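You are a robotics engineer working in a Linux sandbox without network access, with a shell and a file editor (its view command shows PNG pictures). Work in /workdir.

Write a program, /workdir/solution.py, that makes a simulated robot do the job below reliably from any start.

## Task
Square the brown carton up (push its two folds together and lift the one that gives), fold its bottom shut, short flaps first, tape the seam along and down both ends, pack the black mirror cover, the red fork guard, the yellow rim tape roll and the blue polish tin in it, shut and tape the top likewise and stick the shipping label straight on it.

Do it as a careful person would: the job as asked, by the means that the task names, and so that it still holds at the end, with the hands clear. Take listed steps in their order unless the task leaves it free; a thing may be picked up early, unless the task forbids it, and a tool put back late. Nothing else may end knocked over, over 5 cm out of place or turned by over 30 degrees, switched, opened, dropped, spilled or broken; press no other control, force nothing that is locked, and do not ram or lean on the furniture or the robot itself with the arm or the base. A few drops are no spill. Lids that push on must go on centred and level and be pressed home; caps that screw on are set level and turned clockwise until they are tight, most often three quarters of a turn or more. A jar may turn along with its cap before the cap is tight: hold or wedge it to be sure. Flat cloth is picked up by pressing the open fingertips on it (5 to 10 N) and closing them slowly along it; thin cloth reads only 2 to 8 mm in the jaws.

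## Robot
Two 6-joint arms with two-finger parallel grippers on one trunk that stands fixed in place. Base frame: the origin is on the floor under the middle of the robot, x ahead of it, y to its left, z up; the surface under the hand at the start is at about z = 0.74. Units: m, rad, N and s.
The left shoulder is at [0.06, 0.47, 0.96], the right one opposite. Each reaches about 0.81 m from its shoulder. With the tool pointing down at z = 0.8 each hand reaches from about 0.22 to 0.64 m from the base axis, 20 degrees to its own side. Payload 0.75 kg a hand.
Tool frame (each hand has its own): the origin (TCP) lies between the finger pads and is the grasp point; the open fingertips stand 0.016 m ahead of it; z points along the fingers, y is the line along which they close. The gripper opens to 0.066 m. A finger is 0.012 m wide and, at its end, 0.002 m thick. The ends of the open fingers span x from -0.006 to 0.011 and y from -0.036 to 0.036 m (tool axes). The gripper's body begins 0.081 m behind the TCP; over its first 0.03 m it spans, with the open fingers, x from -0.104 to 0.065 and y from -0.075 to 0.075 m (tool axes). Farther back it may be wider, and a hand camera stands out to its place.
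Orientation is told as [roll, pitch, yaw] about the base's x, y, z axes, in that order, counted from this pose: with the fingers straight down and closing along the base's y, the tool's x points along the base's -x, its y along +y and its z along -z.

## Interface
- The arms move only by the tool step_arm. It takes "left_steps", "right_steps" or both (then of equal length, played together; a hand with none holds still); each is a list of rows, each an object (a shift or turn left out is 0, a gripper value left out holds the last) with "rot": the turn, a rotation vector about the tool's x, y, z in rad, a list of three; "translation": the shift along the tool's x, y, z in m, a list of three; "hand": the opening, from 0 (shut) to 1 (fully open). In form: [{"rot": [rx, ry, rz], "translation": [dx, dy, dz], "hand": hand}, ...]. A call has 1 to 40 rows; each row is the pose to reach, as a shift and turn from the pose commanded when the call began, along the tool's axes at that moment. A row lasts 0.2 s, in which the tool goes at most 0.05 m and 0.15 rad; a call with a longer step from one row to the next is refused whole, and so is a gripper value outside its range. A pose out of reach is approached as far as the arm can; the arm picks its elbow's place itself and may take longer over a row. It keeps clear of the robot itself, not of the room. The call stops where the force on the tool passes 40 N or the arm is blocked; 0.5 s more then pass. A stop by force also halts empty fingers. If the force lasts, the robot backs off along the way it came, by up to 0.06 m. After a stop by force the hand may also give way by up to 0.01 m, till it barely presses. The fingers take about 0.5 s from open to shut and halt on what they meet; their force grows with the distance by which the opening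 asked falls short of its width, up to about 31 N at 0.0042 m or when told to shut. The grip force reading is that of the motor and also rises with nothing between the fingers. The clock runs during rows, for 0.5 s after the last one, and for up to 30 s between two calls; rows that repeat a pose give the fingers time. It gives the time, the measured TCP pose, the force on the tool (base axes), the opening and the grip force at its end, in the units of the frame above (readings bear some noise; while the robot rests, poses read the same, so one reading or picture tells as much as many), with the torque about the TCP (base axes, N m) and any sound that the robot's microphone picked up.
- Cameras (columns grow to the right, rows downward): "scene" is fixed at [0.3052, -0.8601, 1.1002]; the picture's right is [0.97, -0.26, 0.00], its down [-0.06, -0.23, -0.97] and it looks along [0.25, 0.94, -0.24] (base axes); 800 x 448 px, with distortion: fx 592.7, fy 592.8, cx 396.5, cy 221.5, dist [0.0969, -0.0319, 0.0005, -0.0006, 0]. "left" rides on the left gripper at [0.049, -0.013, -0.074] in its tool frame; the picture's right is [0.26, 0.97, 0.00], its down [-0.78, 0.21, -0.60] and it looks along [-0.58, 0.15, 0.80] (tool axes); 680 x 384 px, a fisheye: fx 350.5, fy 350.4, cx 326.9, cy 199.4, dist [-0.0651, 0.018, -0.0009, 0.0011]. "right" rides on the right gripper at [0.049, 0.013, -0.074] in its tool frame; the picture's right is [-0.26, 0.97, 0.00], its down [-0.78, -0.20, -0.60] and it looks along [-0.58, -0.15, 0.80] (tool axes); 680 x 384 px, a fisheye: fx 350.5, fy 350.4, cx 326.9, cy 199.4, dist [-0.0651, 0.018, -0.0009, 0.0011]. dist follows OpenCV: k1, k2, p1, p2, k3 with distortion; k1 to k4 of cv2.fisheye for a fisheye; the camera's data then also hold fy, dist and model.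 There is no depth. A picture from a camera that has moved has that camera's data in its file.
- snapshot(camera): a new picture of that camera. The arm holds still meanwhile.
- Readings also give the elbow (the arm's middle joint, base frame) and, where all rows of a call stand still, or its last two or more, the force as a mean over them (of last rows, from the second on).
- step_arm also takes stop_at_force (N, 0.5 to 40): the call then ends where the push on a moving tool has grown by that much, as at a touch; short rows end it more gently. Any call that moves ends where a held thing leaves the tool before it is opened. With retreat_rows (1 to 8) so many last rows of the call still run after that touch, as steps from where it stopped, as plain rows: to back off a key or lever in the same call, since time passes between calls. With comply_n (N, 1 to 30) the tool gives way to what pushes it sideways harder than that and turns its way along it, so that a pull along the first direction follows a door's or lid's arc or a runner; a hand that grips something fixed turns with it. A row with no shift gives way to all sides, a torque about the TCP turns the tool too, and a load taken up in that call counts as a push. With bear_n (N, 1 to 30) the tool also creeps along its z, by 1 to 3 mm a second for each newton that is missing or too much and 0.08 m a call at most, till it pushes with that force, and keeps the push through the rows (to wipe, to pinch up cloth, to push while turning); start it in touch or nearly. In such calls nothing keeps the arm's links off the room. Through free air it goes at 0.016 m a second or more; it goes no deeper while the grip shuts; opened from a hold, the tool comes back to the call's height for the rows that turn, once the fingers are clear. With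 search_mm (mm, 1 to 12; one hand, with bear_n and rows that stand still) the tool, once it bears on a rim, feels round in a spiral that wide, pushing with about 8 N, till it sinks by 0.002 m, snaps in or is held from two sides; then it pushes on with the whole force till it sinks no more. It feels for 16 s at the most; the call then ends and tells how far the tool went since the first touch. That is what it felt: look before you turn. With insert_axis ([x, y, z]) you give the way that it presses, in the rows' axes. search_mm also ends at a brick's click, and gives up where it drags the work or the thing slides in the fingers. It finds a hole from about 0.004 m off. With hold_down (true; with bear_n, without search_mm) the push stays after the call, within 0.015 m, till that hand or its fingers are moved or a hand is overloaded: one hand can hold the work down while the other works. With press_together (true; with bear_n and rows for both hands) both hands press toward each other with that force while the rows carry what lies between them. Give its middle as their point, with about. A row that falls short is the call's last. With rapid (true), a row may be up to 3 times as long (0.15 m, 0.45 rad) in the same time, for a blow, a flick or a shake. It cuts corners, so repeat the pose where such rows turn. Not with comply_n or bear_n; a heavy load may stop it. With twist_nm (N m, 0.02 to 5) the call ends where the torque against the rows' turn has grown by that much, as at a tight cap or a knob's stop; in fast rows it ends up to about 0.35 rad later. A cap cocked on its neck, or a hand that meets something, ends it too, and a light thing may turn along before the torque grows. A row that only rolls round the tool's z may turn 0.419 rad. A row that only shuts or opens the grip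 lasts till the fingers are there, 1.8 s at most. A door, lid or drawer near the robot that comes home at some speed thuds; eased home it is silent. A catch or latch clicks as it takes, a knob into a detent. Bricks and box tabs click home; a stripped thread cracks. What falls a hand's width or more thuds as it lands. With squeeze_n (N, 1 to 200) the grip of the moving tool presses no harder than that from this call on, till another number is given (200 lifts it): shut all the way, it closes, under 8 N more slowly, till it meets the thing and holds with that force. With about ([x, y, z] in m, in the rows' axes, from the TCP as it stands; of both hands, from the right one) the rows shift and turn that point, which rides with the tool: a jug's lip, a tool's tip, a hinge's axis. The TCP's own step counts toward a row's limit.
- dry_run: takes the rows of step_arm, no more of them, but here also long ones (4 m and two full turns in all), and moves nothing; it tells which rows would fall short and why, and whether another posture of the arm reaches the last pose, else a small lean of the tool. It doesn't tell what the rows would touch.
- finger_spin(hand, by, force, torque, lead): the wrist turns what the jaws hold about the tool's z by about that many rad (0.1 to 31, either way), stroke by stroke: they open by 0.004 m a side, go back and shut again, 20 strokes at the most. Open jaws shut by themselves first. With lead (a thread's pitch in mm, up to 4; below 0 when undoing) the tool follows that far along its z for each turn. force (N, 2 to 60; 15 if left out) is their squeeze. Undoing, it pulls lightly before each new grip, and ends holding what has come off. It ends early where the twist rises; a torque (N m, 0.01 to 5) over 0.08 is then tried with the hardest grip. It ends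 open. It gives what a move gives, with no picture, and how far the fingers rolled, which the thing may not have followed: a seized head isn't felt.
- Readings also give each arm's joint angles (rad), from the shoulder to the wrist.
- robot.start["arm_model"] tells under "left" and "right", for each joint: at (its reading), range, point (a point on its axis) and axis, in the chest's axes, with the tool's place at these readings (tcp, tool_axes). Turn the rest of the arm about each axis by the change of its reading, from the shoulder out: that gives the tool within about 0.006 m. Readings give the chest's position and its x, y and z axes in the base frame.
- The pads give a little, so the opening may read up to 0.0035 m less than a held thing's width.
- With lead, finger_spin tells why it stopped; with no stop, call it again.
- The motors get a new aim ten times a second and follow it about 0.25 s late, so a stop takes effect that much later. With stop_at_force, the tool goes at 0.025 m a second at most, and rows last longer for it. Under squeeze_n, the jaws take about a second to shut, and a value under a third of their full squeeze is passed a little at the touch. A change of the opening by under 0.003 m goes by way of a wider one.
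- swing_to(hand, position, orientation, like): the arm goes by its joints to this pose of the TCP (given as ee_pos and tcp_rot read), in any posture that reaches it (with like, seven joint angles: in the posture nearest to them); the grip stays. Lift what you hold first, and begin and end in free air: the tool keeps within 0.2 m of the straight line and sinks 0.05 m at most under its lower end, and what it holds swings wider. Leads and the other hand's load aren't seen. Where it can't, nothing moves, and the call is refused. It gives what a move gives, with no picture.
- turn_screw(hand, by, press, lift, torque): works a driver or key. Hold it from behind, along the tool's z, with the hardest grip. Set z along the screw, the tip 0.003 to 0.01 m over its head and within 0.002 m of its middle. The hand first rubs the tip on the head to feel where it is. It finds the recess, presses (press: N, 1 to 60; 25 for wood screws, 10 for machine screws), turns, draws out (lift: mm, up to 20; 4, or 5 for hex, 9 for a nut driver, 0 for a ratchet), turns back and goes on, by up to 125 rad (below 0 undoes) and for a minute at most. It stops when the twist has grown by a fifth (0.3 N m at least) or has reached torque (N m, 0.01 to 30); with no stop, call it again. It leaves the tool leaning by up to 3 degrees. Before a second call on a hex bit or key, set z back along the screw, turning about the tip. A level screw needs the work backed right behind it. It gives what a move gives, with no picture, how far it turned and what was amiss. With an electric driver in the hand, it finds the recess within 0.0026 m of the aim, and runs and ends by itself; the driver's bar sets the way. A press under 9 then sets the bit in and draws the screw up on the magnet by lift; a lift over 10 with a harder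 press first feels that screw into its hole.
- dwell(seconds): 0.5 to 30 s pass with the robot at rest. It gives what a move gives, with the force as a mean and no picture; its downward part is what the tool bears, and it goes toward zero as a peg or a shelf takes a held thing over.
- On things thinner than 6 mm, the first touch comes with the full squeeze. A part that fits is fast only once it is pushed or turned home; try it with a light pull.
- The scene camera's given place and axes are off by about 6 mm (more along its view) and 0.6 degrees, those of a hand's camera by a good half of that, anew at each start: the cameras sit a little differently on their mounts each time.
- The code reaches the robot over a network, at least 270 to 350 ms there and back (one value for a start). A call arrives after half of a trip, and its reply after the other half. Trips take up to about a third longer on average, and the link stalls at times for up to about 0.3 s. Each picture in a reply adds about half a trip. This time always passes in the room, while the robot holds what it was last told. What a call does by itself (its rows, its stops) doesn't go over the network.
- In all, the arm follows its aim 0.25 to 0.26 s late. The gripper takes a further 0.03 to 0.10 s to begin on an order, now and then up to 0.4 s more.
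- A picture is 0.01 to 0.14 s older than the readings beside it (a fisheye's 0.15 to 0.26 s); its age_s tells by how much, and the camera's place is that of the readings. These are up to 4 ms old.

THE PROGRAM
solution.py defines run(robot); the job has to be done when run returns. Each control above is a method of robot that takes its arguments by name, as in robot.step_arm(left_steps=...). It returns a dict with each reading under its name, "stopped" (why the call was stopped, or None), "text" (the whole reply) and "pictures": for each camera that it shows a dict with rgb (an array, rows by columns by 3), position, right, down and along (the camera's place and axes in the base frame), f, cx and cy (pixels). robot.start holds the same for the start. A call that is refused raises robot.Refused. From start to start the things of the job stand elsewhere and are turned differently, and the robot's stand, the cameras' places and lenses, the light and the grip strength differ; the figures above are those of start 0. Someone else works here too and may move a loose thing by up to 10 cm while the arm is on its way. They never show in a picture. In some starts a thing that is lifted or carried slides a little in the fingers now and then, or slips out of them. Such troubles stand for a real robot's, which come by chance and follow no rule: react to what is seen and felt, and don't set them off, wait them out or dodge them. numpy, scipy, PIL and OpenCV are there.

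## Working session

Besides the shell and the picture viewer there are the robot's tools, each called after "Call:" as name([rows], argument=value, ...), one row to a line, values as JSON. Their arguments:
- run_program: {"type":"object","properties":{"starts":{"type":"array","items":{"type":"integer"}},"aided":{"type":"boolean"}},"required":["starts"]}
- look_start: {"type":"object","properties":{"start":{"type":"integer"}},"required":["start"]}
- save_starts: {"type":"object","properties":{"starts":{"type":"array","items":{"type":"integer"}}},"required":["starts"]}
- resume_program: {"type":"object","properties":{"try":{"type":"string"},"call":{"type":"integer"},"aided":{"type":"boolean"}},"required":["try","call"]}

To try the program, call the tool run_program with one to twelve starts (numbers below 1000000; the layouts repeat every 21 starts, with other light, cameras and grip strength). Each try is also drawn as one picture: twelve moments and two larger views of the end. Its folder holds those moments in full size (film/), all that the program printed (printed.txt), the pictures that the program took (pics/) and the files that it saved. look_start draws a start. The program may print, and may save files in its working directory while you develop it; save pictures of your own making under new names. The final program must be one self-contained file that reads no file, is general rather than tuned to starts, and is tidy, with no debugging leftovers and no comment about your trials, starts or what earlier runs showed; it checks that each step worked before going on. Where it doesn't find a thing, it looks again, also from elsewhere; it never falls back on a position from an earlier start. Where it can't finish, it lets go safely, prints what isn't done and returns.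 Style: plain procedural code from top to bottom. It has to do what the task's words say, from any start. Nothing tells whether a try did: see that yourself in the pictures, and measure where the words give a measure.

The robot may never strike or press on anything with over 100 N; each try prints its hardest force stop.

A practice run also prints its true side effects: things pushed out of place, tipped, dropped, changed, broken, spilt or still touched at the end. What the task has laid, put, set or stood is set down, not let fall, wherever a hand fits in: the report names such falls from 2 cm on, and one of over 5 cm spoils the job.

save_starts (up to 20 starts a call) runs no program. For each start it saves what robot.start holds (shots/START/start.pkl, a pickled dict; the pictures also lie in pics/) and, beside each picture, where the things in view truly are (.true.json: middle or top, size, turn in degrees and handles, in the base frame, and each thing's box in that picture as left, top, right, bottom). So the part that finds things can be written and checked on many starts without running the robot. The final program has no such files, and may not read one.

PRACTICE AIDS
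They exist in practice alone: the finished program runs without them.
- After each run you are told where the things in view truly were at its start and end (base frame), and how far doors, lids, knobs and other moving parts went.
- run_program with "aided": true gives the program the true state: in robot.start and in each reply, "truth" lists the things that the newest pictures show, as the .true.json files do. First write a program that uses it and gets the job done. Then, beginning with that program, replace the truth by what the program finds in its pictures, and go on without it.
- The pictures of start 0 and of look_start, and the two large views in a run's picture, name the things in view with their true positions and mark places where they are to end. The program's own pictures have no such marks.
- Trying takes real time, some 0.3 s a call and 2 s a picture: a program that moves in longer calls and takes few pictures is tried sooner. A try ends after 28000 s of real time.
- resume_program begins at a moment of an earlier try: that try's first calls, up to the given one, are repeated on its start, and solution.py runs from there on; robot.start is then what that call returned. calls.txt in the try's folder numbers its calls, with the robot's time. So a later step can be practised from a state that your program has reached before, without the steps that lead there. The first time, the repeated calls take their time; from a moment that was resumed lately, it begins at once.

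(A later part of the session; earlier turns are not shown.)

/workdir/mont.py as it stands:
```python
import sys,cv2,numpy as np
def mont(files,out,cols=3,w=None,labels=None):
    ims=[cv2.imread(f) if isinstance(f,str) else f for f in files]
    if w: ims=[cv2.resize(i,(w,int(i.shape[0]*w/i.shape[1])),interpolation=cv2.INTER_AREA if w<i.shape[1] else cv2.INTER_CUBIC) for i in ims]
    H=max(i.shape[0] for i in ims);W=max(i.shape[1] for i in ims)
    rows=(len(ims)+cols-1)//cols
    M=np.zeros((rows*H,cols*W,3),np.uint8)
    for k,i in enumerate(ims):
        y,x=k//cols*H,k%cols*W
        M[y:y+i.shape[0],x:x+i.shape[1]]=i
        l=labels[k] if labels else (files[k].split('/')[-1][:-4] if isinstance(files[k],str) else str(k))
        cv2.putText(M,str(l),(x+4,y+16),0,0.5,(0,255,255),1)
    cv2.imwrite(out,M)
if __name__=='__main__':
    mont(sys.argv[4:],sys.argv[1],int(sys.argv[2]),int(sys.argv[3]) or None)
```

```bash
cd /workdir; cat src/z_dev.py; cat cals.py; cat ex_lib.py; cat exp.py; cat mk; cat dev.py
```

```text
# ================= DEV ONLY
import builtins, pickle, time
np.set_printoptions(precision=3, suppress=True, linewidth=170)
LOG = open('log.txt', 'w') if __name__ != 'dev' else None
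def log(*a):
    builtins.print(*a, file=LOG, flush=True)
DEV = SimpleNamespace(n=0, verbose=True, pics=[], servo=[])
class Spy:
    def __init__(self, robot): self.r = robot; self.start = robot.start; self.Refused = robot.Refused
    def __getattr__(self, name):
        def call(**kw):
            r = getattr(self.r, name)(**kw); DEV.n += 1; DEV.last = r
            keep={k:v for k,v in vars(state).items() if k not in ('robot','reply') and not k.startswith('view')}
            pickle.dump(keep,open('state_%d.pkl'%(BASE+DEV.n),'wb'))
            extra = [l for l in r['text'].split('\n') if not l.startswith(('t:', 'left_', 'right_', 'chest', 'left joints', 'right joints', 'taken', 'stops so far'))]
            if extra and name != 'snapshot': log('   !! #%d' % (BASE+DEV.n), extra)
            return r
        return call
def truth(r=None):
    return {t['name'].replace('brown carton ', ''): t for t in (r or DEV.last).get('truth', [])}
def show(tag='', what=('wall', 'flap', 'carton', 'gun'), hands='lr'):
    out = []
    for n, t in sorted(truth().items()):
        if not any(w in n for w in what): continue
        if 'now' in t: out.append('%s %d' % (''.join(w[0] for w in n.split()).upper(), t['now']))
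        else: out.append('%s %s y%d t%s' % (n.split()[-1], t.get('centre', t.get('top')), t['yaw'], t.get('tilt')))
    hs = []
    for h in SIDE:
        if h[0] in hands: hs.append('%s e%s F%s w%.0f' % (h[0].upper(), ((where(h)[0] - aim(h)[0]) * 1000).round(0).astype(int), np.round(state.reply[h + '_ft_force']).astype(int), width(h) * 1000))
    log('#%d %s' % (BASE+DEV.n, tag), ' '.join(hs), '|', ', '.join(out))
def snap(c='scene'):
    return state.robot.snapshot(camera=c)
def set_cal(cal):
    for h in SIDE:
        a = state.arm[h]; a.offset, a.mount = np.radians(cal[h][:6]), np.array(cal[h][6:]) / 1000; a.target = a.target + a.offset
def get_cal():
    return {h: np.r_[np.degrees(state.arm[h].offset), state.arm[h].mount * 1000].round(2).tolist() for h in SIDE}

_play=play
def play(c,g,o):
    r=_play(c,g,o)
    if r:
        for h in c:
            a=state.arm[h]; DEV.servo.append((h,read_joints(h),inverse(h,a.command,a.target),a.way.copy(),np.r_[state.reply[h+'_ft_force'],state.reply[h+'_moment']]))
        pickle.dump(DEV.servo,open('servo.pkl','wb'))
    return r
_look=look
def look(hand):
    v=_look(hand); DEV.pics.append(dict(n=DEV.n,hand=hand,pose=v.pose,joints=v.joints,lens={k:x for k,x in v.lens.items()},truth=DEV.last.get('truth',[]),white=state.white[hand],hands={h:where(h) for h in SIDE},widths={h:width(h) for h in SIDE}))
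    pickle.dump(DEV.pics[-1],open('view%03d.pkl'%DEV.n,'wb'))
    return v
def load_view(f):
    d=pickle.load(open(f,'rb')); v=SimpleNamespace(**d)
    v.rgb = cv2.GaussianBlur(v.lens["rgb"].astype(np.float32), (0, 0), 0.8)
    logs = np.log(cv2.GaussianBlur(v.rgb, (0, 0), 0.9) + 4)
    v.tone = (np.dstack([logs[..., 0] - logs[..., 1], logs[..., 2] - logs[..., 1], logs[..., 1]])-v.white).astype(np.float32)
    v.T={t['name'].replace('brown carton ', ''): t for t in v.truth}
    return v
def cs(d): return np.cos(np.radians(d)),np.sin(np.radians(d))
def theta():
    T=truth()
    for n in ('right wall','left wall'):
        if n in T: return T[n]['now']
    return 180-T['back wall']['now'] if 'back wall' in T else -1
def tips(opening):
    return np.array([[x,s*(0.033*opening+t),0.016] for x in(-0.001,0.0094) for s in(1,-1) for t in (0,0.002)])
def onfloor(point,R,p,opening):
    """point above p, lowest fingertip corner at p's height"""
    pose=placed(point,R,p); low=(tips(opening)@R.T)[:,2].min()+pose[0][2]
    return pose[0]+Z*(p[2]-low),R

SAVED=None; BASE=0
def resume(robot):
    begin(Spy(robot)); DEV.last=robot.start
    if SAVED: vars(state).update(pickle.loads(SAVED))
    else: set_cal(CAL[3][0])
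CAL={11:({'left':[1.05,0.37,-0.61,-2.57,-0.49,1.34,0.97,-1.52,1.82,3.51,-2.94,-1.37],'right':[-0.58,-0.06,-0.37,1.85,0.61,0.28,0.91,-1.44,4.12,-1.28,-4.73,-6.04]},[0.302,0.104,90.75]),
3:({'left':[-0.76,0.2,-0.32,-0.03,1.28,-1.99,-3.09,0.24,1.33,-8.44,-11.84,1.98],'right':[0.74,0.21,-0.37,0.5,-2.14,1.9,-0.84,-1.07,-3.13,2.68,-0.42,-4.31]},[0.381,0.074,90.9]),
6:({'left':[0.37,-0.08,0.39,-2.58,0.96,3.9,1.88,-0.67,-2.62,-0.43,1.41,-4.27],'right':[0.68,0.59,-1.08,0.24,-0.48,-0.6,-1.86,-0.82,-1.94,-6.53,-0.53,1.11]},[0.449,0.033,92.8])}
def boot(robot, need=None):
    begin(Spy(robot)); DEV.last=robot.start
    k=need
    cal,place=CAL[k]
    for hand in SIDE: swing(hand, (vec(0.33, 0.36 * SIDE[hand], 1.06), DOWN))
    set_cal(cal)
    return vec(*place)
def which(robot):
    t=truth(robot.start)['brown carton']; c=np.array(t['centre'])+0.075*turn(Z,t['yaw'])@X
    return min(CAL,key=lambda k:np.linalg.norm(np.array(CAL[k][1][:2])-c[:2]))
def square(place,top=93):
    c=vec(place[0],place[1],TABLE); u=turn(Z,place[2])@X; n=turn(Z,-90)@u
    A=c+0.179*u; C=c-0.179*u
    def H(s,p,el,F=0*Z): return (*placed(vec(-0.001,0,0.016),tool_axes(-s*u*cs(el)[0]-Z*cs(el)[1],s*u),p),F)
    a0=A+0.005*u+0.004*Z; c0=C+0.005*u+0.0075*Z
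    go({'left':[H(1,a0+0.12*Z,67),H(1,a0+0.02*Z,67)],'right':[H(-1,c0-0.015*u+0.12*Z,62),H(-1,c0-0.015*u+0.02*Z,62)]},{'left':0.75,'right':0.75})
    go({'left':[H(1,a0,67,-2*Z)],'right':[H(-1,c0-0.015*u,62)]},pace=0.008); show('down',())
    go({'left':[H(1,a0,67,-2*Z),H(1,a0,67,-6*u-2*Z)],'right':[H(-1,c0,62),H(-1,c0,62,6*u)]},pace=0.008)
    def st(t,load=1):
        B=c0-0.0075*Z+u*(0.15*max(cs(t)[0],0)+0.01*cs(t)[1])
        a=B+0.21*u+Z*np.interp(t,[15,30,70,105],[0.004,0.007,0.011,0.04]); k=B+0.15*(-cs(t)[0]*u+cs(t)[1]*Z)+0.002*Z
        F=unit(k-a)*min(16,4/cs(t)[1])*load
        return H(1,a,np.interp(t,[20,70,105],[67,48,25]),F-Z*np.interp(t,[10,30],[1,0])),H(-1,k,np.interp(t,[10,20,40,60,80,105],[62,66,76,83,89,92]),-F)
    def both(*ts,load=1):
        P=[st(t,load) for t in ts]
        go({'left':[p[0] for p in P],'right':[p[1] for p in P]},pace=0.012,rest=1); snap(); show('arc'+str(ts[-1]),('wall','carton'))
    both(8,15,20,30)
    both(40,50,60,70,80)
    both(top)
    go({h:[shifted(aim(h),s*0.03*u+0.01*Z),shifted(aim(h),s*0.05*u+0.1*Z)] for h,s in SIDE.items()}); snap(); show('free',('wall','carton'))
def hug(s,u,p,phi,e,F=0,extra=0*Z):
    """hand s on the wall whose outward normal is s*u; closing axis turned by phi about u, leaning by e"""
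    T=turn(u,phi); w=T@-Z
    R=tool_axes(-s*u*cs(e)[0]+w*cs(e)[1],-s*u*cs(e)[1]-w*cs(e)[0])
    tip=vec(np.interp(e,[-5,5],[-0.001,0.0094]),0,0.016)
    return (*placed(tip,R,p),-s*u*F+extra)
def diag(t): return np.sqrt(0.21**2+0.15**2+2*0.21*0.15*cs(t)[0])
def diamond(M,line,t,flip,e,F):
    """line: unit vector from right fold to left fold"""
    w=turn(line,flip)@unit(np.cross(line,np.cross(line,Z)))
    return {h:(*placed(vec(-0.001,0,0.016),tool_axes(-s*line*cs(e)[0]+w*cs(e)[1],s*line*cs(e)[1]+w*cs(e)[0]),M+s*line*(diag(t)/2-0.003)),-s*line*F) for h,s in SIDE.items()}
def G(tag,*Ps,what=('wall','carton'),**k):
    go({h:[p[h] for p in Ps] for h in SIDE},**k); snap(); show(tag,what)
def tipgap():
    a,b=[where(h)[0]+where(h)[1]@vec(-0.001,0,0.016) for h in SIDE]; return np.linalg.norm(a-b)
def crack(place,shift=0.018):
    c=vec(place[0],place[1],TABLE); u=turn(Z,place[2])@X; n=turn(Z,-90)@u; c=c-shift*n
    A=c+0.179*u; C=c-0.179*u
    def H(s,p,el,F=0*Z): return (*placed(vec(-0.001,0,0.016),tool_axes(-s*u*cs(el)[0]-Z*cs(el)[1],s*u),p),F)
    a0=A+0.005*u+0.004*Z; c0=C+0.005*u+0.0075*Z
    go({'left':[H(1,a0+0.12*Z,67),H(1,a0+0.02*Z,67)],'right':[H(-1,c0-0.015*u+0.12*Z,62),H(-1,c0-0.015*u+0.02*Z,62)]},{'left':0.75,'right':0.75})
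    go({'left':[H(1,a0,67,-2*Z)],'right':[H(-1,c0-0.015*u,62)]},pace=0.008); show('down',())
    go({'left':[H(1,a0,67,-2*Z),H(1,a0,67,-6*u-2*Z)],'right':[H(-1,c0,62),H(-1,c0,62,6*u)]},pace=0.008)
    def st(t,load=1):
        B=c0-0.0075*Z+u*(0.15*max(cs(t)[0],0)+0.01*cs(t)[1])
        a=B+0.21*u+Z*np.interp(t,[15,30,70,105],[0.004,0.007,0.011,0.04]); k=B+0.15*(-cs(t)[0]*u+cs(t)[1]*Z)+0.002*Z
        F=unit(k-a)*min(16,4/cs(t)[1])*load
        return {'left':H(1,a,np.interp(t,[20,70,105],[67,48,25]),F-Z*np.interp(t,[10,30],[1,0])),'right':H(-1,k,np.interp(t,[10,20,40,60,80,105],[62,66,76,83,89,92]),-F)}
    G('arc30',*[st(t) for t in (8,15,20,30)],pace=0.012,rest=1); log('gap',tipgap(),diag(theta()))
    return c,u,n
GUN_EL=52
GUN_TOOL=(vec(-0.036,-0.015,-0.003),tool_axes(vec(cs(GUN_EL)[0],0,-cs(GUN_EL)[1]),X))
ROLLER=vec(0.1415,-0.049,0)
def gunpose(p,d,al,F=0*Z):
    """roller centre at p, travelling along d, handle leaning ahead by al"""
    hub=np.cross(Z,d); a=-d*cs(al)[1]-Z*cs(al)[0]; Rg=np.column_stack([a,np.cross(hub,a),hub])
    t=p+Rg@(GUN_TOOL[0]-ROLLER); w=3.7*Z
    return t,Rg@GUN_TOOL[1],np.r_[F+w,np.cross(p-t,F)+np.cross(Rg@(vec(0.03,0,0)-GUN_TOOL[0]),w)]
def box():
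    T=truth(); P={k:np.array(T[k]['centre']) for k in ('left wall','right wall','back wall','brown carton') if k in T}
    if 'left wall' in P and 'right wall' in P: c=(P['left wall']+P['right wall'])/2; u=unit(P['left wall']-P['right wall'])
    else: raise Trouble('no truth')
    return c,u
def flap_pose(H,out,beta,r,e,F=0):
    f=-out*cs(beta)[1]+Z*cs(beta)[0]; m=out*cs(beta)[0]+Z*cs(beta)[1]
    R=tool_axes(-out*cs(e)[0]-Z*cs(e)[1],out*cs(e)[1]-Z*cs(e)[0])
    x=0.0094 if beta>e else -0.001
    return (*placed(vec(x,0,0.016),R,H+(r+0.0094-x)*f+0.0035*m),-m*F)
def gun_fit():
    """gun frame in tool frame from truth -> sets GUN_TOOL"""
    global GUN_TOOL
    t=truth().get('red tape gun')
    if not t: log('no gun'); return
    p,R=where('right'); c=np.array(t['centre']); v=R.T@(c-np.array(t['handles'][0]))
    b=np.array([0,1.0,0])*np.sign(v[1]); a=unit(v*vec(1,0,1)); Rg=np.column_stack([a,b,np.cross(a,b)])
    GUN_TOOL=(-Rg.T@R.T@(c-p),Rg.T)
    log('   gun el %.1f skew %.1f'%(np.degrees(np.arctan2(a[0],a[2])),np.degrees(np.arcsin(v@b/np.linalg.norm(v)))),(GUN_TOOL[0]*1000).round(1),'roller',p+R@Rg@(ROLLER-GUN_TOOL[0]))

def gun_true():
    t=truth().get('red tape gun')
    if not t: return None
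    p,R=where('right'); c=np.array(t['centre']); v=unit(c-np.array(t['handles'][0]))
    b0=R[:,1]*np.sign(R[:,1]@v); hub=unit(np.cross(v,b0)); a=turn(hub,-10.5)@v
    Rg=np.column_stack([a,np.cross(hub,a),hub]); at=R.T@a
    return c+Rg@ROLLER,np.degrees(np.arctan2(at[0],at[2])),np.degrees(np.arcsin(a@b0)),np.degrees(np.arcsin(hub[2]))
def hugp(s,c,ax,phi,e,F=0,gap=0,load=0):
    u=turn(Z,ax)@X; up=turn(u,phi)@Z
    R=tool_axes(-s*u*cs(e)[0]-up*cs(e)[1],up*cs(e)[0]-s*u*cs(e)[1])
    return (*placed(vec(0.0042+0.0052*np.clip(e/10,-1,1),0,0.016),R,c+s*u*(0.0785+gap)),-s*u*F+load*Z)
def both(f,*a,**k): return {h:f(s,*a,**k) for h,s in SIDE.items()}
def run(robot):
    global GUN_TOOL
    resume(robot)
    W=('carton','gun')
    c=vec(0.357,-0.034,0.866); d=turn(Z,160)@X; n=np.cross(d,Z)
    move('left',shifted(aim('left'),0.08*Z+0.1*n))
    move('right',shifted(aim('right'),vec(0.1,-0.2,0.03)))
    g=vec(0.364,-0.271,0.769); Rg=turn(Z,10)
    def pick(el,h=0): return g+Rg@vec(-0.04,-0.018,-0.006+h),Rg@tool_axes(vec(cs(el)[0],0,-cs(el)[1]),X)
    move('right',(*pick(70,0.2),3.7*Z),(*pick(70,0.11),3.7*Z)); snap(); look('right'); show('over',W,'r'); gun_fit()
    set_grip('right',0,squeeze_n=14)
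    for h in (0.08,0.05,0.02,0):
        move('right',(*pick(72,h),2*Z*(h>0)),pace=0.01,rest=1); snap(); show('low',W,'r')
    set_grip('right',1,squeeze_n=200); snap(); show('open',W,'r')
    move('right',pick(72,0.14)); snap(); show('up',W,'r')
    M=vec(0.375,0.02,0.96); c1=vec(0.38,-0.012,0.7945); k=0.015
    P=[both(hugp,c+0.08*Z,70,0,45,gap=0.07),both(hugp,c-k*Z,70,0,45,gap=0.02),both(hugp,c-k*Z,70,0,45,5),both(hugp,M,85,0,45,5,load=0.4)]
    P+=[both(hugp,M,85,-p,45-p/2,5,load=0.4) for p in range(15,181,15)]+[both(hugp,c1+(0.02+k)*Z,67,-180,-45,5,load=0.4),both(hugp,c1+k*Z,67,-180,-45,5)]
    for h in SIDE: swing(h,*[p[h] for p in P])
    W=('carton',)
    G('near',P[1],what=W,grip={'left':1,'right':1}); G('hug',P[2],what=W,pace=0.008); G('lift',P[3],what=W,pace=0.015)
    G('45',*P[4:7],what=W); G('90',*P[7:10],what=W); G('135',*P[10:13],what=W); G('180',*P[13:16],what=W)
    G('low',P[16],what=W,pace=0.015); G('down',P[17],what=W,pace=0.008,rest=1)
    G('free',both(hugp,c1+k*Z,67,-180,-45,gap=0.02),both(hugp,c1+0.15*Z,67,-180,-45,gap=0.06),what=('carton','flap','wall'),pace=0.015)
#!/bin/bash
# ./mk [run call]
cd /workdir; cat src/[a-y]*.py src/z_dev.py > dev.py; cat dev.py cals.py ex_lib.py exp.py > solution.py
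if [ -n "$1" ]; then python3 - $1 $2 >> solution.py <<'PY'
import sys,glob
f=glob.glob('runs/%s*/state_%s.pkl'%tuple(sys.argv[1:3]))
print('BASE=%s'%sys.argv[2])
if f: print('SAVED=%r'%open(f[0],'rb').read())
else: print('no saved state',file=sys.stderr)
PY
fi
python3 -m py_compile solution.py
from types import SimpleNamespace

import cv2
import numpy as np
from scipy.optimize import least_squares
from scipy.spatial.transform import Rotation

X, Y, Z = np.eye(3)
SIDE = {"left": 1, "right": -1}
TABLE = 0.74
DOWN = np.diag([-1.0, 1.0, -1.0])        # tool axes with the fingers straight down
JOINT_RANGE = np.array([[-3.0, 3.0], [-1.78, 1.19], [0.33, 3.07], [-3.0, 3.0], [-1.8, 2.16], [-3.0, 3.0]])
FRICTION = np.radians([0.25, 0.48, 0.47, 0.12, 0.11, 0.28])     # how far each joint trails its command
STIFFNESS = np.array([66.0, 220.0, 195.0, 45.0, 80.0, 8.0])     # N m per rad
SAG = np.array([0.0, 6.8, 6.0, 2.0, 2.0, 0.0])                  # N at the tool that each joint's servo does not carry

state = SimpleNamespace()


class Trouble(Exception):
    """A step that did not work and cannot be mended."""


# ---------------------------------------------------------------- geometry

def vec(*a):
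    return np.array(a, float)


def unit(v):
    return np.asarray(v, float) / np.linalg.norm(v)


def turn(axis, degrees):
    return Rotation.from_rotvec(unit(axis) * np.radians(degrees)).as_matrix()


def rotvec(R):
    return Rotation.from_matrix(R).as_rotvec()


def from_rotvec(v):
    return Rotation.from_rotvec(v).as_matrix()


def heading(v):
    return np.degrees(np.arctan2(v[1], v[0]))


def wrap(degrees, period=360):
    return (degrees + period / 2) % period - period / 2


def tool_axes(along, x):
    """Tool axes with the fingers along `along` and the camera's side toward `x`."""
    z = unit(along)
    y = unit(np.cross(z, x))
    return np.column_stack([np.cross(y, z), y, z])


def between(a, b, t):
    return a[0] + (b[0] - a[0]) * t, a[1] @ from_rotvec(rotvec(a[1].T @ b[1]) * t)


def placed(point, R, target):
    """The tool pose with axes R that has `point` (tool frame) at `target`."""
    return target - R @ point, R


def shifted(pose, by):
    return pose[0] + by, pose[1]


# ---------------------------------------------------------------- kinematics

def spin_z(a):
    return np.array([[np.cos(a), -np.sin(a), 0], [np.sin(a), np.cos(a), 0], [0, 0, 1]])
< truncated lines 295-499 >
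...d not in state.white:
        green = (tone[..., 0] < -0.1) & (tone[..., 1] < -0.04) & (view.rgb[..., 1] > 45)
        state.white[hand] = np.median(tone[green], axis=0)
    view.tone = tone - state.white[hand].astype(np.float32)
    return view


def is_table(tone):
    return (np.hypot(tone[..., 0], tone[..., 1]) < 0.13) & (tone[..., 2] > -1.0)


def is_card(tone):
    return (tone[..., 0] > 0.37) & (tone[..., 0] < 0.66) & (tone[..., 1] < -0.05) & (tone[..., 1] > -0.4)


def project(view, points, pose=None):
    p, R = pose or view.pose
    c, k = view.lens, view.lens["dist"]
    Q = (np.atleast_2d(points) - p) @ R
    r = np.hypot(Q[:, 0], Q[:, 1]) + 1e-12
    t = np.arctan2(r, Q[:, 2])
    t2 = np.minimum(t * t, 2.5)
    s = t * (1 + t2 * (k[0] + t2 * (k[1] + t2 * (k[2] + t2 * k[3])))) / r
    return np.column_stack([Q[:, 0] * s * c["f"] + c["cx"], Q[:, 1] * s * c["fy"] + c["cy"]])


def rays(view, pixels):
    c, k = view.lens, view.lens["dist"]
    pixels = np.atleast_2d(pixels)
    x, y = (pixels[:, 0] - c["cx"]) / c["f"], (pixels[:, 1] - c["cy"]) / c["fy"]
    t = d = np.hypot(x, y) + 1e-12
    for _ in range(10):
        t = d / (1 + t ** 2 * (k[0] + t ** 2 * (k[1] + t ** 2 * (k[2] + t ** 2 * k[3]))))
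    return np.column_stack([x / d * np.sin(t), y / d * np.sin(t), np.cos(t)]) @ view.pose[1].T


def on_level(view, pixels, z):
    d = rays(view, pixels)
    return view.pose[0] + d * ((z - view.pose[0][2]) / np.minimum(d[:, 2], -1e-3))[:, None]


def sample(image, pixels, outside=0.0):
    """Picture values at an array of pixels (rows by columns by 2)."""
    pixels = pixels.astype(np.float32)
    return cv2.remap(image, pixels[..., 0], pixels[..., 1], cv2.INTER_LINEAR, borderValue=(outside,) * 3)


def dotted(lines, spacing=0.006):
    """Points along lines (from, to, outward) with each point's direction and outward side."""
    parts = []
    for a, b, out in lines:
        n = max(3, int(np.linalg.norm(b - a) / spacing))
        parts.append((np.linspace(a, b, n), np.tile(unit(b - a), (n, 1)), np.tile(out, (n, 1))))
    return [np.concatenate(column) for column in zip(*parts)]


def find_edges(view, dots, reach, strength, pose=None):
    """Seek the edge across each dot, up to `reach` pixels away. Gives its pixel, its normal and whether it was found.

    strength(rgb, tone) scores each place of the profiles, which run outward in half pixels."""
    points, along, out = dots
    middle = project(view, points, pose)
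    normal = (project(view, points + along * 1e-4, pose) - middle)[:, ::-1] * vec(1, -1)
    normal /= np.linalg.norm(normal, axis=1, keepdims=True) + 1e-12
    normal *= np.where(((project(view, points + out * 1e-4, pose) - middle) * normal).sum(1) < 0, -1, 1)[:, None]
    steps = np.arange(-reach - 8, reach + 8.1, 0.5)
    pixels = middle[:, None] + normal[:, None] * steps[None, :, None]
    score = strength(sample(view.rgb, pixels), sample(view.tone, pixels, -9.0))
    k, best = np.arange(len(points)), score[:, 16:-16].argmax(1) + 16
    a, b, c = score[k, best - 1], score[k, best], score[k, best + 1]
    fine = np.where((a > 0) & (c > 0), np.clip((a - c) / np.minimum(2 * (a - 2 * b + c), -1e-6), -1, 1), 0)
    return middle + normal * (steps[best] + 0.5 * fine)[:, None], normal, b > 1


def misfit(view, points, edges, pose=None):
    pixels, normal, found = edges
    return ((project(view, points, pose) - pixels) * normal).sum(1) * found


def ahead(profiles, pixels):
    """The profiles' values so many pixels farther out."""
    return np.roll(profiles, -int(2 * pixels), axis=1)


def fall(profiles):
    return ahead(profiles, -1) - ahead(profiles, 1)


def card_on_table(rgb, tone):
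    card, table = is_card(tone), is_table(tone)
    return fall(rgb[..., 0]) / 10 * (ahead(card, -3) & ahead(card, -5) & (ahead(table, 3) | ahead(table, 6)))


def finger_edge(rgb, tone):
    light = rgb.max(2)
    return -fall(light) / 8 * (ahead(tone[..., 2], -3) < -0.55)


# ---------------------------------------------------------------- calibration

def finger_dots():
    """Outline of the open fingertips, in the tool frame."""
    lines = []
    for s in (1, -1):
        back, a, b, pad = (vec(x, y * s, z) for x, y, z in ((0.014, 0.0487, -0.012), (0.0094, 0.0331, 0.016),
                                                          (-0.001, 0.033, 0.016), (-0.0116, 0.0359, -0.014)))
        lines += [(0.8 * a + 0.2 * b, 0.2 * a + 0.8 * b, vec(0, -s, 1)), (0.9 * b + 0.1 * pad, pad, vec(-1, -s, 0)),
                  (0.9 * a + 0.1 * back, back, vec(1, 0, 0.5))]
    return dotted(lines, 0.0015)


def flat_dots(place):
    """Outline of the flat carton's upper face; place is (x, y, heading from its right fold to its left)."""
    lines = [(vec(-0.1795, -0.045, 0.0128), vec(-0.1795, 0.045, 0.0128), -X)]
    for s in (1, -1):
        lines += [(vec(0.173, 0.123 * s, 0.0075), vec(0.037, 0.123 * s, 0.012), Y * s),
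                  (vec(0.023, 0.1266 * s, 0.0128), vec(-0.17, 0.1266 * s, 0.0128), Y * s),
                  (vec(0.1785, 0.055 * s, 0.0072), vec(0.1785, 0.118 * s, 0.0072), X),
                  (vec(-0.1756, 0.058 * s, 0.0128), vec(-0.1756, 0.12 * s, 0.0128), -X)]
    points, along, out = (a @ spin_z(np.radians(place[2])).T for a in dotted(lines))
    return points + vec(place[0], place[1], TABLE), along, out


def survey(views, test, z, cell=0.005):
    """A map of the table at height z: +1 where `test` holds, -1 where bare table shows. Rows go along x."""
    xs, ys = np.arange(0.05, 0.85, cell), np.arange(-0.55, 0.7, cell)
    grid = np.dstack([*np.meshgrid(xs, ys, indexing="ij"), np.full((len(xs), len(ys)), z)])
    votes = np.zeros(grid.shape[:2], np.float32)
    for view in views:
        tone = sample(view.tone, project(view, grid.reshape(-1, 3)).reshape(len(xs), len(ys), 2), -9.0)
        votes += test(tone).astype(np.float32) - is_table(tone)
    return np.sign(votes), grid


def rough_flat(views):
    """Where the flat carton lies, to a centimetre or two, or None."""
    votes, grid = survey(views, is_card, TABLE + 0.01)
    span = np.arange(-56, 57) * 0.005
    dx, dy = np.meshgrid(span, span, indexing="ij")
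    best = (0.3, None)
    for angle in range(30, 151, 3):
        a, b = unit(turn(Z, angle) @ X)[:2]
        beyond = np.maximum(np.abs(dx * a + dy * b) - 0.179, np.abs(dy * a - dx * b) - 0.125)
        kernel = (beyond < 0) - 0.7 * ((beyond > 0) & (beyond < 0.03))
        score = cv2.filter2D(votes, -1, (kernel / (beyond < 0).sum()).astype(np.float32), borderType=cv2.BORDER_CONSTANT)
        i, j = np.unravel_index(score.argmax(), score.shape)
        if score[i, j] > best[0]:
            best = (score[i, j], vec(grid[i, j, 0], grid[i, j, 1], angle))
    return best[1]


def facing(hand, R, target, distance):
    """The tool pose with axes R whose camera looks at `target`, drawn toward the shoulder till it is in reach."""
    at, axes = nominal_mount(hand)
    pose = placed(at + axes[:, 2] * distance, R, target)
    home = vec(0.33, 0.33 * SIDE[hand], 1.0)
    for t in np.linspace(0, 1, 21):
        trial = pose[0] + (home - pose[0]) * t, R
        if joint_room(inverse(hand, trial)) > 0.1:
            break
    return trial


def park(hand):
    move(hand, (vec(0.3, 0.42 * SIDE[hand], 1.04), DOWN))


def mount_shift(views):
    """How the camera sits on its hand, from the fingertips' outline in the mean of the pictures."""
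    mean = SimpleNamespace(lens=views[0].lens, rgb=np.mean([v.rgb for v in views], 0), tone=np.mean([v.tone for v in views], 0))
    dots, error = finger_dots(), np.zeros(6)
    for reach in (25, 14, 6, 3):
        edges = find_edges(mean, dots, reach, finger_edge, mount(views[0].hand, error))
        error = least_squares(lambda e: np.r_[misfit(mean, dots[0], edges, mount(views[0].hand, e)), e[:3] / 0.002, e[3:] / 0.003],
                              error, loss="soft_l1").x
    return error, lambda e: misfit(mean, dots[0], edges, mount(views[0].hand, e))


def fit_arms(views, place):
    """Joint offsets, camera mounts and the flat carton's place from pictures of it. Also gives each picture's fit."""
    fingers = {hand: mount_shift([v for v in views if v.hand == hand]) for hand in SIDE}
    part = {"left": slice(3, 15), "right": slice(15, 27)}
    spread = np.r_[np.radians([0.6, 0.6, 0.6, 2.5, 1.5, 3.0]), [0.004] * 3, [0.006] * 3]
    x = np.r_[place, np.zeros(6), fingers["left"][0], np.zeros(6), fingers["right"][0]]

    def pose(view, x):
        return camera_pose(view, x[part[view.hand]][:6], x[part[view.hand]][6:])

    def errors(x):
        points = flat_dots(x[:3])[0]
        return np.concatenate([misfit(v, points, e, pose(v, x)) * 0.5 for v, e in zip(views, edges)]
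                              + [np.r_[fingers[hand][1](x[part[hand]][6:]), x[part[hand]] / spread] for hand in SIDE])

    for reach in (45, 25, 12, 5, 3):
        dots = flat_dots(x[:3])
        edges = [find_edges(v, dots, reach, card_on_table, pose(v, x)) for v in views]
        x = least_squares(errors, x, loss="soft_l1", f_scale=max(1.0, reach / 10), max_nfev=8,
                          x_scale=np.r_[0.01, 0.01, 1, spread, spread]).x
    dots = flat_dots(x[:3])
    edges = [find_edges(v, dots, 20, card_on_table, pose(v, x)) for v in views]
    fits = [(np.abs(misfit(v, dots[0], e, pose(v, x)))[e[2]] < 2.5).sum() / max(e[2].sum(), 20) for v, e in zip(views, edges)]
    return x[:3], {hand: x[part[hand]] for hand in SIDE}, np.array(fits)


def overview():
    """Pictures of the whole table from above."""
    views = []
    for y, yaw in ((0.36, 0), (0.2, -35)):
        go({hand: [(vec(0.38, y * s, 1.06), turn(Z, yaw * s) @ turn(Y, 25) @ DOWN)] for hand, s in SIDE.items()}, rest=1)
        views += [look(hand) for hand in SIDE]
    return views


def calibrate():
    """Learn the arms' true joint angles and camera mounts from the flat carton. Gives the carton's place."""
    for hand in SIDE:
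        swing(hand, (vec(0.33, 0.36 * SIDE[hand], 1.06), DOWN))
    for _ in range(3):
        place = rough_flat(overview())
        if place is None:
            continue
        views = []
        for hand, s in SIDE.items():
            park("right" if hand == "left" else "left")
            for lean, pitch, roll in ((55, 0, -20), (50, -15, -90), (20, 15, -80), (5, 20, 0), (30, 0, 50), (60, 10, 60)):
                R = turn(X, -lean * s) @ turn(Y, pitch) @ DOWN @ turn(Z, roll * s)
                pose = facing(hand, R, vec(place[0], place[1], TABLE), 0.33)
                move(hand, (np.maximum(pose[0], vec(0.24, -1, 0.89)), R), rest=1)
                views.append(look(hand))
        park("right")
        place, arms, fits = fit_arms(views, place)
        if fits.min() > 0.6:
            for hand in SIDE:
                arm = state.arm[hand]
                arm.offset, arm.mount = arms[hand][:6], arms[hand][6:]
                arm.target = arm.target + arm.offset
            return place
    raise Trouble("the flat carton was not found")


# ================= DEV ONLY
import builtins, pickle, time
np.set_printoptions(precision=3, suppress=True, linewidth=170)
LOG = open('log.txt', 'w') if __name__ != 'dev' else None
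def log(*a):
    builtins.print(*a, file=LOG, flush=True)
DEV = SimpleNamespace(n=0, verbose=True, pics=[], servo=[])
class Spy:
    def __init__(self, robot): self.r = robot; self.start = robot.start; self.Refused = robot.Refused
    def __getattr__(self, name):
        def call(**kw):
            r = getattr(self.r, name)(**kw); DEV.n += 1; DEV.last = r
            keep={k:v for k,v in vars(state).items() if k not in ('robot','reply') and not k.startswith('view')}
            pickle.dump(keep,open('state_%d.pkl'%(BASE+DEV.n),'wb'))
            extra = [l for l in r['text'].split('\n') if not l.startswith(('t:', 'left_', 'right_', 'chest', 'left joints', 'right joints', 'taken', 'stops so far'))]
            if extra and name != 'snapshot': log('   !! #%d' % (BASE+DEV.n), extra)
            return r
        return call
def truth(r=None):
    return {t['name'].replace('brown carton ', ''): t for t in (r or DEV.last).get('truth', [])}
def show(tag='', what=('wall', 'flap', 'carton', 'gun'), hands='lr'):
    out = []
    for n, t in sorted(truth().items()):
        if not any(w in n for w in what): continue
        if 'now' in t: out.append('%s %d' % (''.join(w[0] for w in n.split()).upper(), t['now']))
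        else: out.append('%s %s y%d t%s' % (n.split()[-1], t.get('centre', t.get('top')), t['yaw'], t.get('tilt')))
    hs = []
    for h in SIDE:
        if h[0] in hands: hs.append('%s e%s F%s w%.0f' % (h[0].upper(), ((where(h)[0] - aim(h)[0]) * 1000).round(0).astype(int), np.round(state.reply[h + '_ft_force']).astype(int), width(h) * 1000))
    log('#%d %s' % (BASE+DEV.n, tag), ' '.join(hs), '|', ', '.join(out))
def snap(c='scene'):
    return state.robot.snapshot(camera=c)
def set_cal(cal):
    for h in SIDE:
        a = state.arm[h]; a.offset, a.mount = np.radians(cal[h][:6]), np.array(cal[h][6:]) / 1000; a.target = a.target + a.offset
def get_cal():
    return {h: np.r_[np.degrees(state.arm[h].offset), state.arm[h].mount * 1000].round(2).tolist() for h in SIDE}

_play=play
def play(c,g,o):
    r=_play(c,g,o)
    if r:
        for h in c:
            a=state.arm[h]; DEV.servo.append((h,read_joints(h),inverse(h,a.command,a.target),a.way.copy(),np.r_[state.reply[h+'_ft_force'],state.reply[h+'_moment']]))
        pickle.dump(DEV.servo,open('servo.pkl','wb'))
    return r
_look=look
def look(hand):
    v=_look(hand); DEV.pics.append(dict(n=DEV.n,hand=hand,pose=v.pose,joints=v.joints,lens={k:x for k,x in v.lens.items()},truth=DEV.last.get('truth',[]),white=state.white[hand],hands={h:where(h) for h in SIDE},widths={h:width(h) for h in SIDE}))
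    pickle.dump(DEV.pics[-1],open('view%03d.pkl'%DEV.n,'wb'))
    return v
def load_view(f):
    d=pickle.load(open(f,'rb')); v=SimpleNamespace(**d)
    v.rgb = cv2.GaussianBlur(v.lens["rgb"].astype(np.float32), (0, 0), 0.8)
    logs = np.log(cv2.GaussianBlur(v.rgb, (0, 0), 0.9) + 4)
    v.tone = (np.dstack([logs[..., 0] - logs[..., 1], logs[..., 2] - logs[..., 1], logs[..., 1]])-v.white).astype(np.float32)
    v.T={t['name'].replace('brown carton ', ''): t for t in v.truth}
    return v
def cs(d): return np.cos(np.radians(d)),np.sin(np.radians(d))
def theta():
    T=truth()
    for n in ('right wall','left wall'):
        if n in T: return T[n]['now']
    return 180-T['back wall']['now'] if 'back wall' in T else -1
def tips(opening):
    return np.array([[x,s*(0.033*opening+t),0.016] for x in(-0.001,0.0094) for s in(1,-1) for t in (0,0.002)])
def onfloor(point,R,p,opening):
    """point above p, lowest fingertip corner at p's height"""
    pose=placed(point,R,p); low=(tips(opening)@R.T)[:,2].min()+pose[0][2]
    return pose[0]+Z*(p[2]-low),R

SAVED=None; BASE=0
def resume(robot):
    begin(Spy(robot)); DEV.last=robot.start
    if SAVED: vars(state).update(pickle.loads(SAVED))
    else: set_cal(CAL[3][0])
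```

```bash
cd /workdir; sed -n 1,45p src/b_vision.py; cat runs/040_start3/log.txt; cat col.py; cat mm.py; cat lg
```

```text
# ---------------------------------------------------------------- cameras

def nominal_mount(hand):
    s = SIDE[hand]
    along = unit(vec(-0.577, 0.153 * s, 0.802))
    right = unit(np.cross(np.cross(along, vec(0.256 * s, 0.9666, 0)), along))
    return vec(0.0487, -0.0128 * s, -0.0738), np.column_stack([right, np.cross(along, right), along])


def mount(hand, error):
    p, R = nominal_mount(hand)
    return p + error[:3], from_rotvec(error[3:]) @ R


def camera_pose(view, offset, mount_error):
    p, R = forward(view.hand, view.joints + offset)
    at, axes = mount(view.hand, mount_error)
    return p + R @ at, R @ axes


def look(hand):
    """A picture from a hand's camera, with its true pose and its colours relative to the table's green."""
    picture = state.robot.snapshot(camera=hand)["pictures"][hand]
    at, axes = nominal_mount(hand)
    R = Rotation.from_matrix(np.column_stack([picture["right"], picture["down"], picture["along"]])).as_matrix() @ axes.T
    view = SimpleNamespace(hand=hand, lens=picture, joints=inverse(hand, (picture["position"] - R @ at, R), read_joints(hand)))
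    view.pose = camera_pose(view, state.arm[hand].offset, state.arm[hand].mount)
    view.rgb = cv2.GaussianBlur(picture["rgb"].astype(np.float32), (0, 0), 0.8)
    logs = np.log(cv2.GaussianBlur(view.rgb, (0, 0), 0.9) + 4)
    tone = np.dstack([logs[..., 0] - logs[..., 1], logs[..., 2] - logs[..., 1], logs[..., 1]])
    if hand not in state.white:
        green = (tone[..., 0] < -0.1) & (tone[..., 1] < -0.04) & (view.rgb[..., 1] > 45)
        state.white[hand] = np.median(tone[green], axis=0)
    view.tone = tone - state.white[hand].astype(np.float32)
    return view


def is_table(tone):
    return (np.hypot(tone[..., 0], tone[..., 1]) < 0.13) & (tone[..., 2] > -1.0)


def is_card(tone):
    return (tone[..., 0] > 0.37) & (tone[..., 0] < 0.66) & (tone[..., 1] < -0.05) & (tone[..., 1] > -0.4)
#228 over R e[-1  0  1] F[ 0  0 -2] w22 | carton [0.385, 0.04, 0.866] y160 t90, gun [0.376, -0.276, 0.856] y8 t28
   gun el 42.3 skew 8.4 [-54.4 -11.4  -8.3] roller [ 0.508 -0.303  0.79 ]
#231 low R e[0 0 0] F[-1  0  1] w22 | carton [0.385, 0.04, 0.866] y160 t90, gun [0.376, -0.275, 0.827] y9 t25
#233 low R e[0 0 0] F[2 0 2] w22 | carton [0.385, 0.04, 0.866] y160 t90, gun [0.376, -0.274, 0.806] y8 t15
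#235 low R e[ 0 -1  0] F[1 1 0] w22 | carton [0.385, 0.04, 0.866] y160 t90, gun [0.376, -0.275, 0.783] y8 t6
#237 low R e[-1 -1  0] F[-2  1  5] w22 | carton [0.385, 0.04, 0.866] y160 t90, gun [0.374, -0.276, 0.769] y8 t0
#239 open R e[-2 -2 -2] F[-2 -1  1] w66 | carton [0.385, 0.04, 0.866] y160 t90, gun [0.374, -0.276, 0.769] y8 t0
#241 up R e[ 2 -1 -1] F[-1 -1 -3] w66 | carton [0.385, 0.04, 0.866] y160 t90, gun [0.374, -0.276, 0.769] y8 t0
#245 near L e[-2  0 -1] F[-1  0  2] w66 R e[0 0 0] F[-2 -3  1] w66 | carton [0.385, 0.04, 0.866] y160 t90, leaflet [0.744, 0.13, 0.873] y-90 t0
#247 hug L e[5 9 1] F[-4 19  6] w66 R e[ 2 -4  2] F[-11 -20   9] w66 | carton [0.388, 0.034, 0.866] y159 t90, leaflet [0.744, 0.13, 0.873] y-90 t0
#249 lift L e[ 7  7 -5] F[ 6  8 -1] w66 R e[ 2 -5 -3] F[ -7 -15  -1] w66 | carton [0.384, 0.093, 0.958] y174 t87, leaflet [0.744, 0.13, 0.873] y-90 t0
#251 45 L e[ 5  4 -1] F[1 8 2] w66 R e[ 3 -2  1] F[ 0 -7  2] w66 | carton [0.386, 0.092, 0.96] y173 t88
#253 90 L e[-2 -1 -1] F[-5  8  1] w66 R e[ 1 -1  1] F[-4 -7  2] w66 | carton [0.382, 0.09, 0.961] y173 t90
#255 135 L e[ 5  5 -4] F[ 1 10 -4] w66 R e[ 3 -4 -3] F[ -2 -10  -3] w66 | carton [0.389, 0.092, 0.963] y-4 t92
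#257 180 L e[ 8  9 -5] F[ 7  8 -1] w66 R e[ 6 -7 -2] F[ 5 -8 -2] w66 | carton [0.37, 0.095, 0.936] y-6 t90
#259 low L e[13 14 -1] F[-1 15  2] w66 R e[3 0 8] F[-4 -9  7] w66 | carton [0.386, 0.074, 0.849] y-112 t89, leaflet [0.744, 0.13, 0.873] y-90 t0
#261 down L e[12 13 -2] F[ 6 10  2] w66 R e[2 0 4] F[-2 -7  6] w66 | carton [0.386, 0.073, 0.849] y-113 t89, leaflet [0.744, 0.13, 0.873] y-90 t0
#263 free L e[ 0  0 -6] F[ 0 -1 -3] w66 R e[0 0 0] F[-1  0 -4] w66 | BBF 89, BTF 0, BW 91, carton [0.381, 0.068, 0.848] y-114 t89, leaflet [0.744, 0.13, 0.873] y-90 t0, FBF 90, FTF 1, LTF 0, LW 88, RTF 0, RW 88
# dev: clearance checker
from dev import *
def boxpts(x,y,z,step=0.006):
    g=[np.linspace(a,b,max(2,int((b-a)/step)+2)) for a,b in (x,y,z)]
    P=np.stack(np.meshgrid(*g,indexing='ij'),-1).reshape(-1,3)
    on=np.zeros(len(P),bool)
    for k,(a,b) in enumerate((x,y,z)): on|=(P[:,k]==a)|(P[:,k]==b)
    return P[on]
import functools
@functools.cache
def parts(hand,w):
    s=SIDE[hand]; F=[]
    for z in np.arange(0.004,-0.082,-0.008):
        t=0.016-z
        for sg in (1,-1):
            for x in np.linspace(-0.001-t*0.354,0.0094+t*0.158,4):
                for y in (w,w+min(0.002+t*0.554,0.042)): F.append((x,sg*y,z))
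    return dict(finger=np.array(F),rail=boxpts((-0.035,0.035),(-0.075,0.075),(-0.111,-0.081)),cam=boxpts((0.035,0.065),(-0.013*s-0.012,-0.013*s+0.012),(-0.1,-0.066)),
                bracket=boxpts((-0.113,-0.06),(-0.025,0.025),(-0.14,-0.094)),wrist=boxpts((-0.035,0.035),(-0.035,0.035),(-0.23,-0.111)))
def sd(P,b):
    c,R,h=b; q=np.abs((P-c)@R)-h
    return (np.linalg.norm(np.maximum(q,0),axis=1)+np.minimum(q.max(1),0)).min()
def carton(c,R,flaps,thick=0):
    """c wall centre, R columns (long, across, flap side up); flaps: dict (axis,sign,updown)->beta"""
    B={}
    for ax,(L,Wd) in enumerate(((0.105,0.075),(0.075,0.105))):
        for sg in (1,-1):
            o=R[:,ax]*sg; t=R[:,1-ax]
            B['wall%d%+d'%(ax,sg)]=(c+o*(L+0.00175+thick),np.column_stack([o,t,R[:,2]]),vec(0.00175+thick,Wd,0.0505))
            b=flaps.get((ax,sg))
            if b is not None:
                f=-o*cs(b)[1]+R[:,2]*cs(b)[0]; H=c+o*(L+0.00175)+R[:,2]*(0.047,0.0505)[ax]
                B['flap%d%+d'%(ax,sg)]=(H+f*0.0375+thick*(o*cs(b)[0]+R[:,2]*cs(b)[1]),np.column_stack([np.cross(t,f),t,f]),vec(0.00175+thick,Wd-0.002,0.0375))
    return B
ROOM={'table':(vec(0.5,0,0.64),np.eye(3),vec(0.6,1,0.1)),'stand':(vec(-0.13,0,0.633),np.eye(3),vec(0.3,1,0.2))}
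def clear(poses,B,ws={},skip=()):
    """poses: hand->pose. least clearance in mm and who"""
    out=[]; W={}
    for h,P in poses.items():
        W[h]={k:P[0]+v@P[1].T for k,v in parts(h,ws.get(h,0)).items()}
        out+=[(sd(v,b),h[0]+'.'+k+'/'+n) for k,v in W[h].items() for n,b in {**B,**ROOM}.items() if (k,n) not in skip]
    if len(W)==2:
        from scipy.spatial import cKDTree
        for k,v in W['left'].items():
            T=cKDTree(v); out+=[(T.query(u)[0].min()-0.004,'L'+k+'/R'+j) for j,u in W['right'].items()]
    return sorted(out)
def fmt(o,n=2): return ' '.join('%s %.0f'%(b,a*1e3) for a,b in o[:n])
def rooms(hand,P):
    best=max((np.array(joint_path(hand,P,f)) for f in (0,1)),key=lambda p:min(map(joint_room,p)))
    r=np.minimum(best-JOINT_RANGE[:,0],JOINT_RANGE[:,1]-best).min(0)
    return '%5.2f/q%d s%.2f'%(r.min(),r.argmin()+1,np.abs(best[:,4]).min())
# usage: mm.py x0 x1 y0 y1 scale cols nscene [hand n] : scene crops + last hand pictures of last run
import sys,glob,cv2,numpy as np
from mont import *
a=sys.argv; d=sorted(glob.glob('runs/*'),key=lambda s:int(s.split('/')[1].split('_')[0]))[-1]
x0,x1,y0,y1=map(int,a[1:5]); s=float(a[5])
g=sorted(glob.glob(d+'/pics/*scene.png'),key=lambda x:int(x.split('/')[-1].split('_')[0]))[-int(a[7]):]
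mont([cv2.resize(np.clip(cv2.imread(x)[y0:y1,x0:x1]*1.25,0,255).astype(np.uint8),None,fx=s,fy=s,interpolation=cv2.INTER_AREA if s<1 else cv2.INTER_CUBIC) for x in g],'tmp/m1.png',int(a[6]),None,[x.split('/')[-1][:4] for x in g])
if len(a)>8:
    f=sorted(glob.glob(d+'/pics/*%s.png'%a[8]),key=lambda x:int(x.split('/')[-1].split('_')[0]))[-int(a[9]):]
    A=cv2.imread('tmp/m1.png'); b=np.hstack([cv2.imread(x) for x in f]); k=min(1,A.shape[1]/b.shape[1]); b=cv2.resize(b,None,fx=k,fy=k,interpolation=cv2.INTER_AREA); w=max(A.shape[1],b.shape[1])
    cv2.imwrite('tmp/m1.png',np.vstack([np.pad(x,((0,0),(0,w-x.shape[1]),(0,0))) for x in (A,b)]))
#!/bin/bash
d=$(ls -d /workdir/runs/* | sort -t/ -k4 -n | tail -1); [ -n "$2" ] && d=$(ls -d /workdir/runs/$2*|tail -1); echo $d; cat $d/log.txt | sed 's/[A-Z][BT]F -\?0, //g; s/BW [0-9]*, //; s/LW [0-9]*, //' | cut -c1-${1:-200}; tail -15 $d/printed.txt
```

```bash
cd /workdir; ls runs/040_start3 | head -50; ls runs/040_start3/pics; tail -30 runs/040_start3/calls.txt | cut -c1-200
```

```text
calls.txt
film
film.png
log.txt
pics
printed.txt
servo.pkl
solution.py
state_224.pkl
state_225.pkl
state_226.pkl
state_227.pkl
state_228.pkl
state_229.pkl
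state_230.pkl
state_231.pkl
state_232.pkl
state_233.pkl
state_234.pkl
state_235.pkl
state_236.pkl
state_237.pkl
state_238.pkl
state_239.pkl
state_240.pkl
state_241.pkl
state_242.pkl
state_243.pkl
state_244.pkl
state_245.pkl
state_246.pkl
state_247.pkl
state_248.pkl
state_249.pkl
state_250.pkl
state_251.pkl
state_252.pkl
state_253.pkl
state_254.pkl
state_255.pkl
state_256.pkl
state_257.pkl
state_258.pkl
state_259.pkl
state_260.pkl
state_261.pkl
state_262.pkl
state_263.pkl
view005.pkl
263_scene.json
263_scene.png
267_scene.json
267_scene.png
268_right.json
268_right.png
271_scene.json
271_scene.png
273_scene.json
273_scene.png
275_scene.json
275_scene.png
277_scene.json
277_scene.png
279_scene.json
279_scene.png
281_scene.json
281_scene.png
285_scene.json
285_scene.png
287_scene.json
287_scene.png
289_scene.json
289_scene.png
291_scene.json
291_scene.png
293_scene.json
293_scene.png
295_scene.json
295_scene.png
297_scene.json
297_scene.png
299_scene.json
299_scene.png
301_scene.json
301_scene.png
303_scene.json
303_scene.png
234 450.5 s step_arm
235 450.8 s snapshot
236 452.6 s step_arm
237 452.9 s snapshot
238 454.6 s step_arm
239 454.9 s snapshot
240 456.9 s step_arm
241 457.3 s snapshot
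242 460.8 s swing_to
243 465.0 s swing_to
244 466.7 s step_arm
245 467.1 s snapshot
246 468.9 s step_arm
247 469.2 s snapshot
248 472.1 s step_arm
249 472.4 s snapshot
250 475.6 s step_arm
251 476.0 s snapshot
252 478.8 s step_arm
253 479.2 s snapshot
254 482.0 s step_arm
255 482.3 s snapshot
256 485.2 s step_arm
257 485.5 s snapshot
258 488.6 s step_arm
259 488.9 s snapshot
260 490.7 s step_arm
261 491.1 s snapshot
262 494.5 s step_arm
263 494.8 s snapshot
```

```bash
cd /workdir; python3 mm.py 250 650 60 400 0.9 4 12
```

```text
(no output)
```

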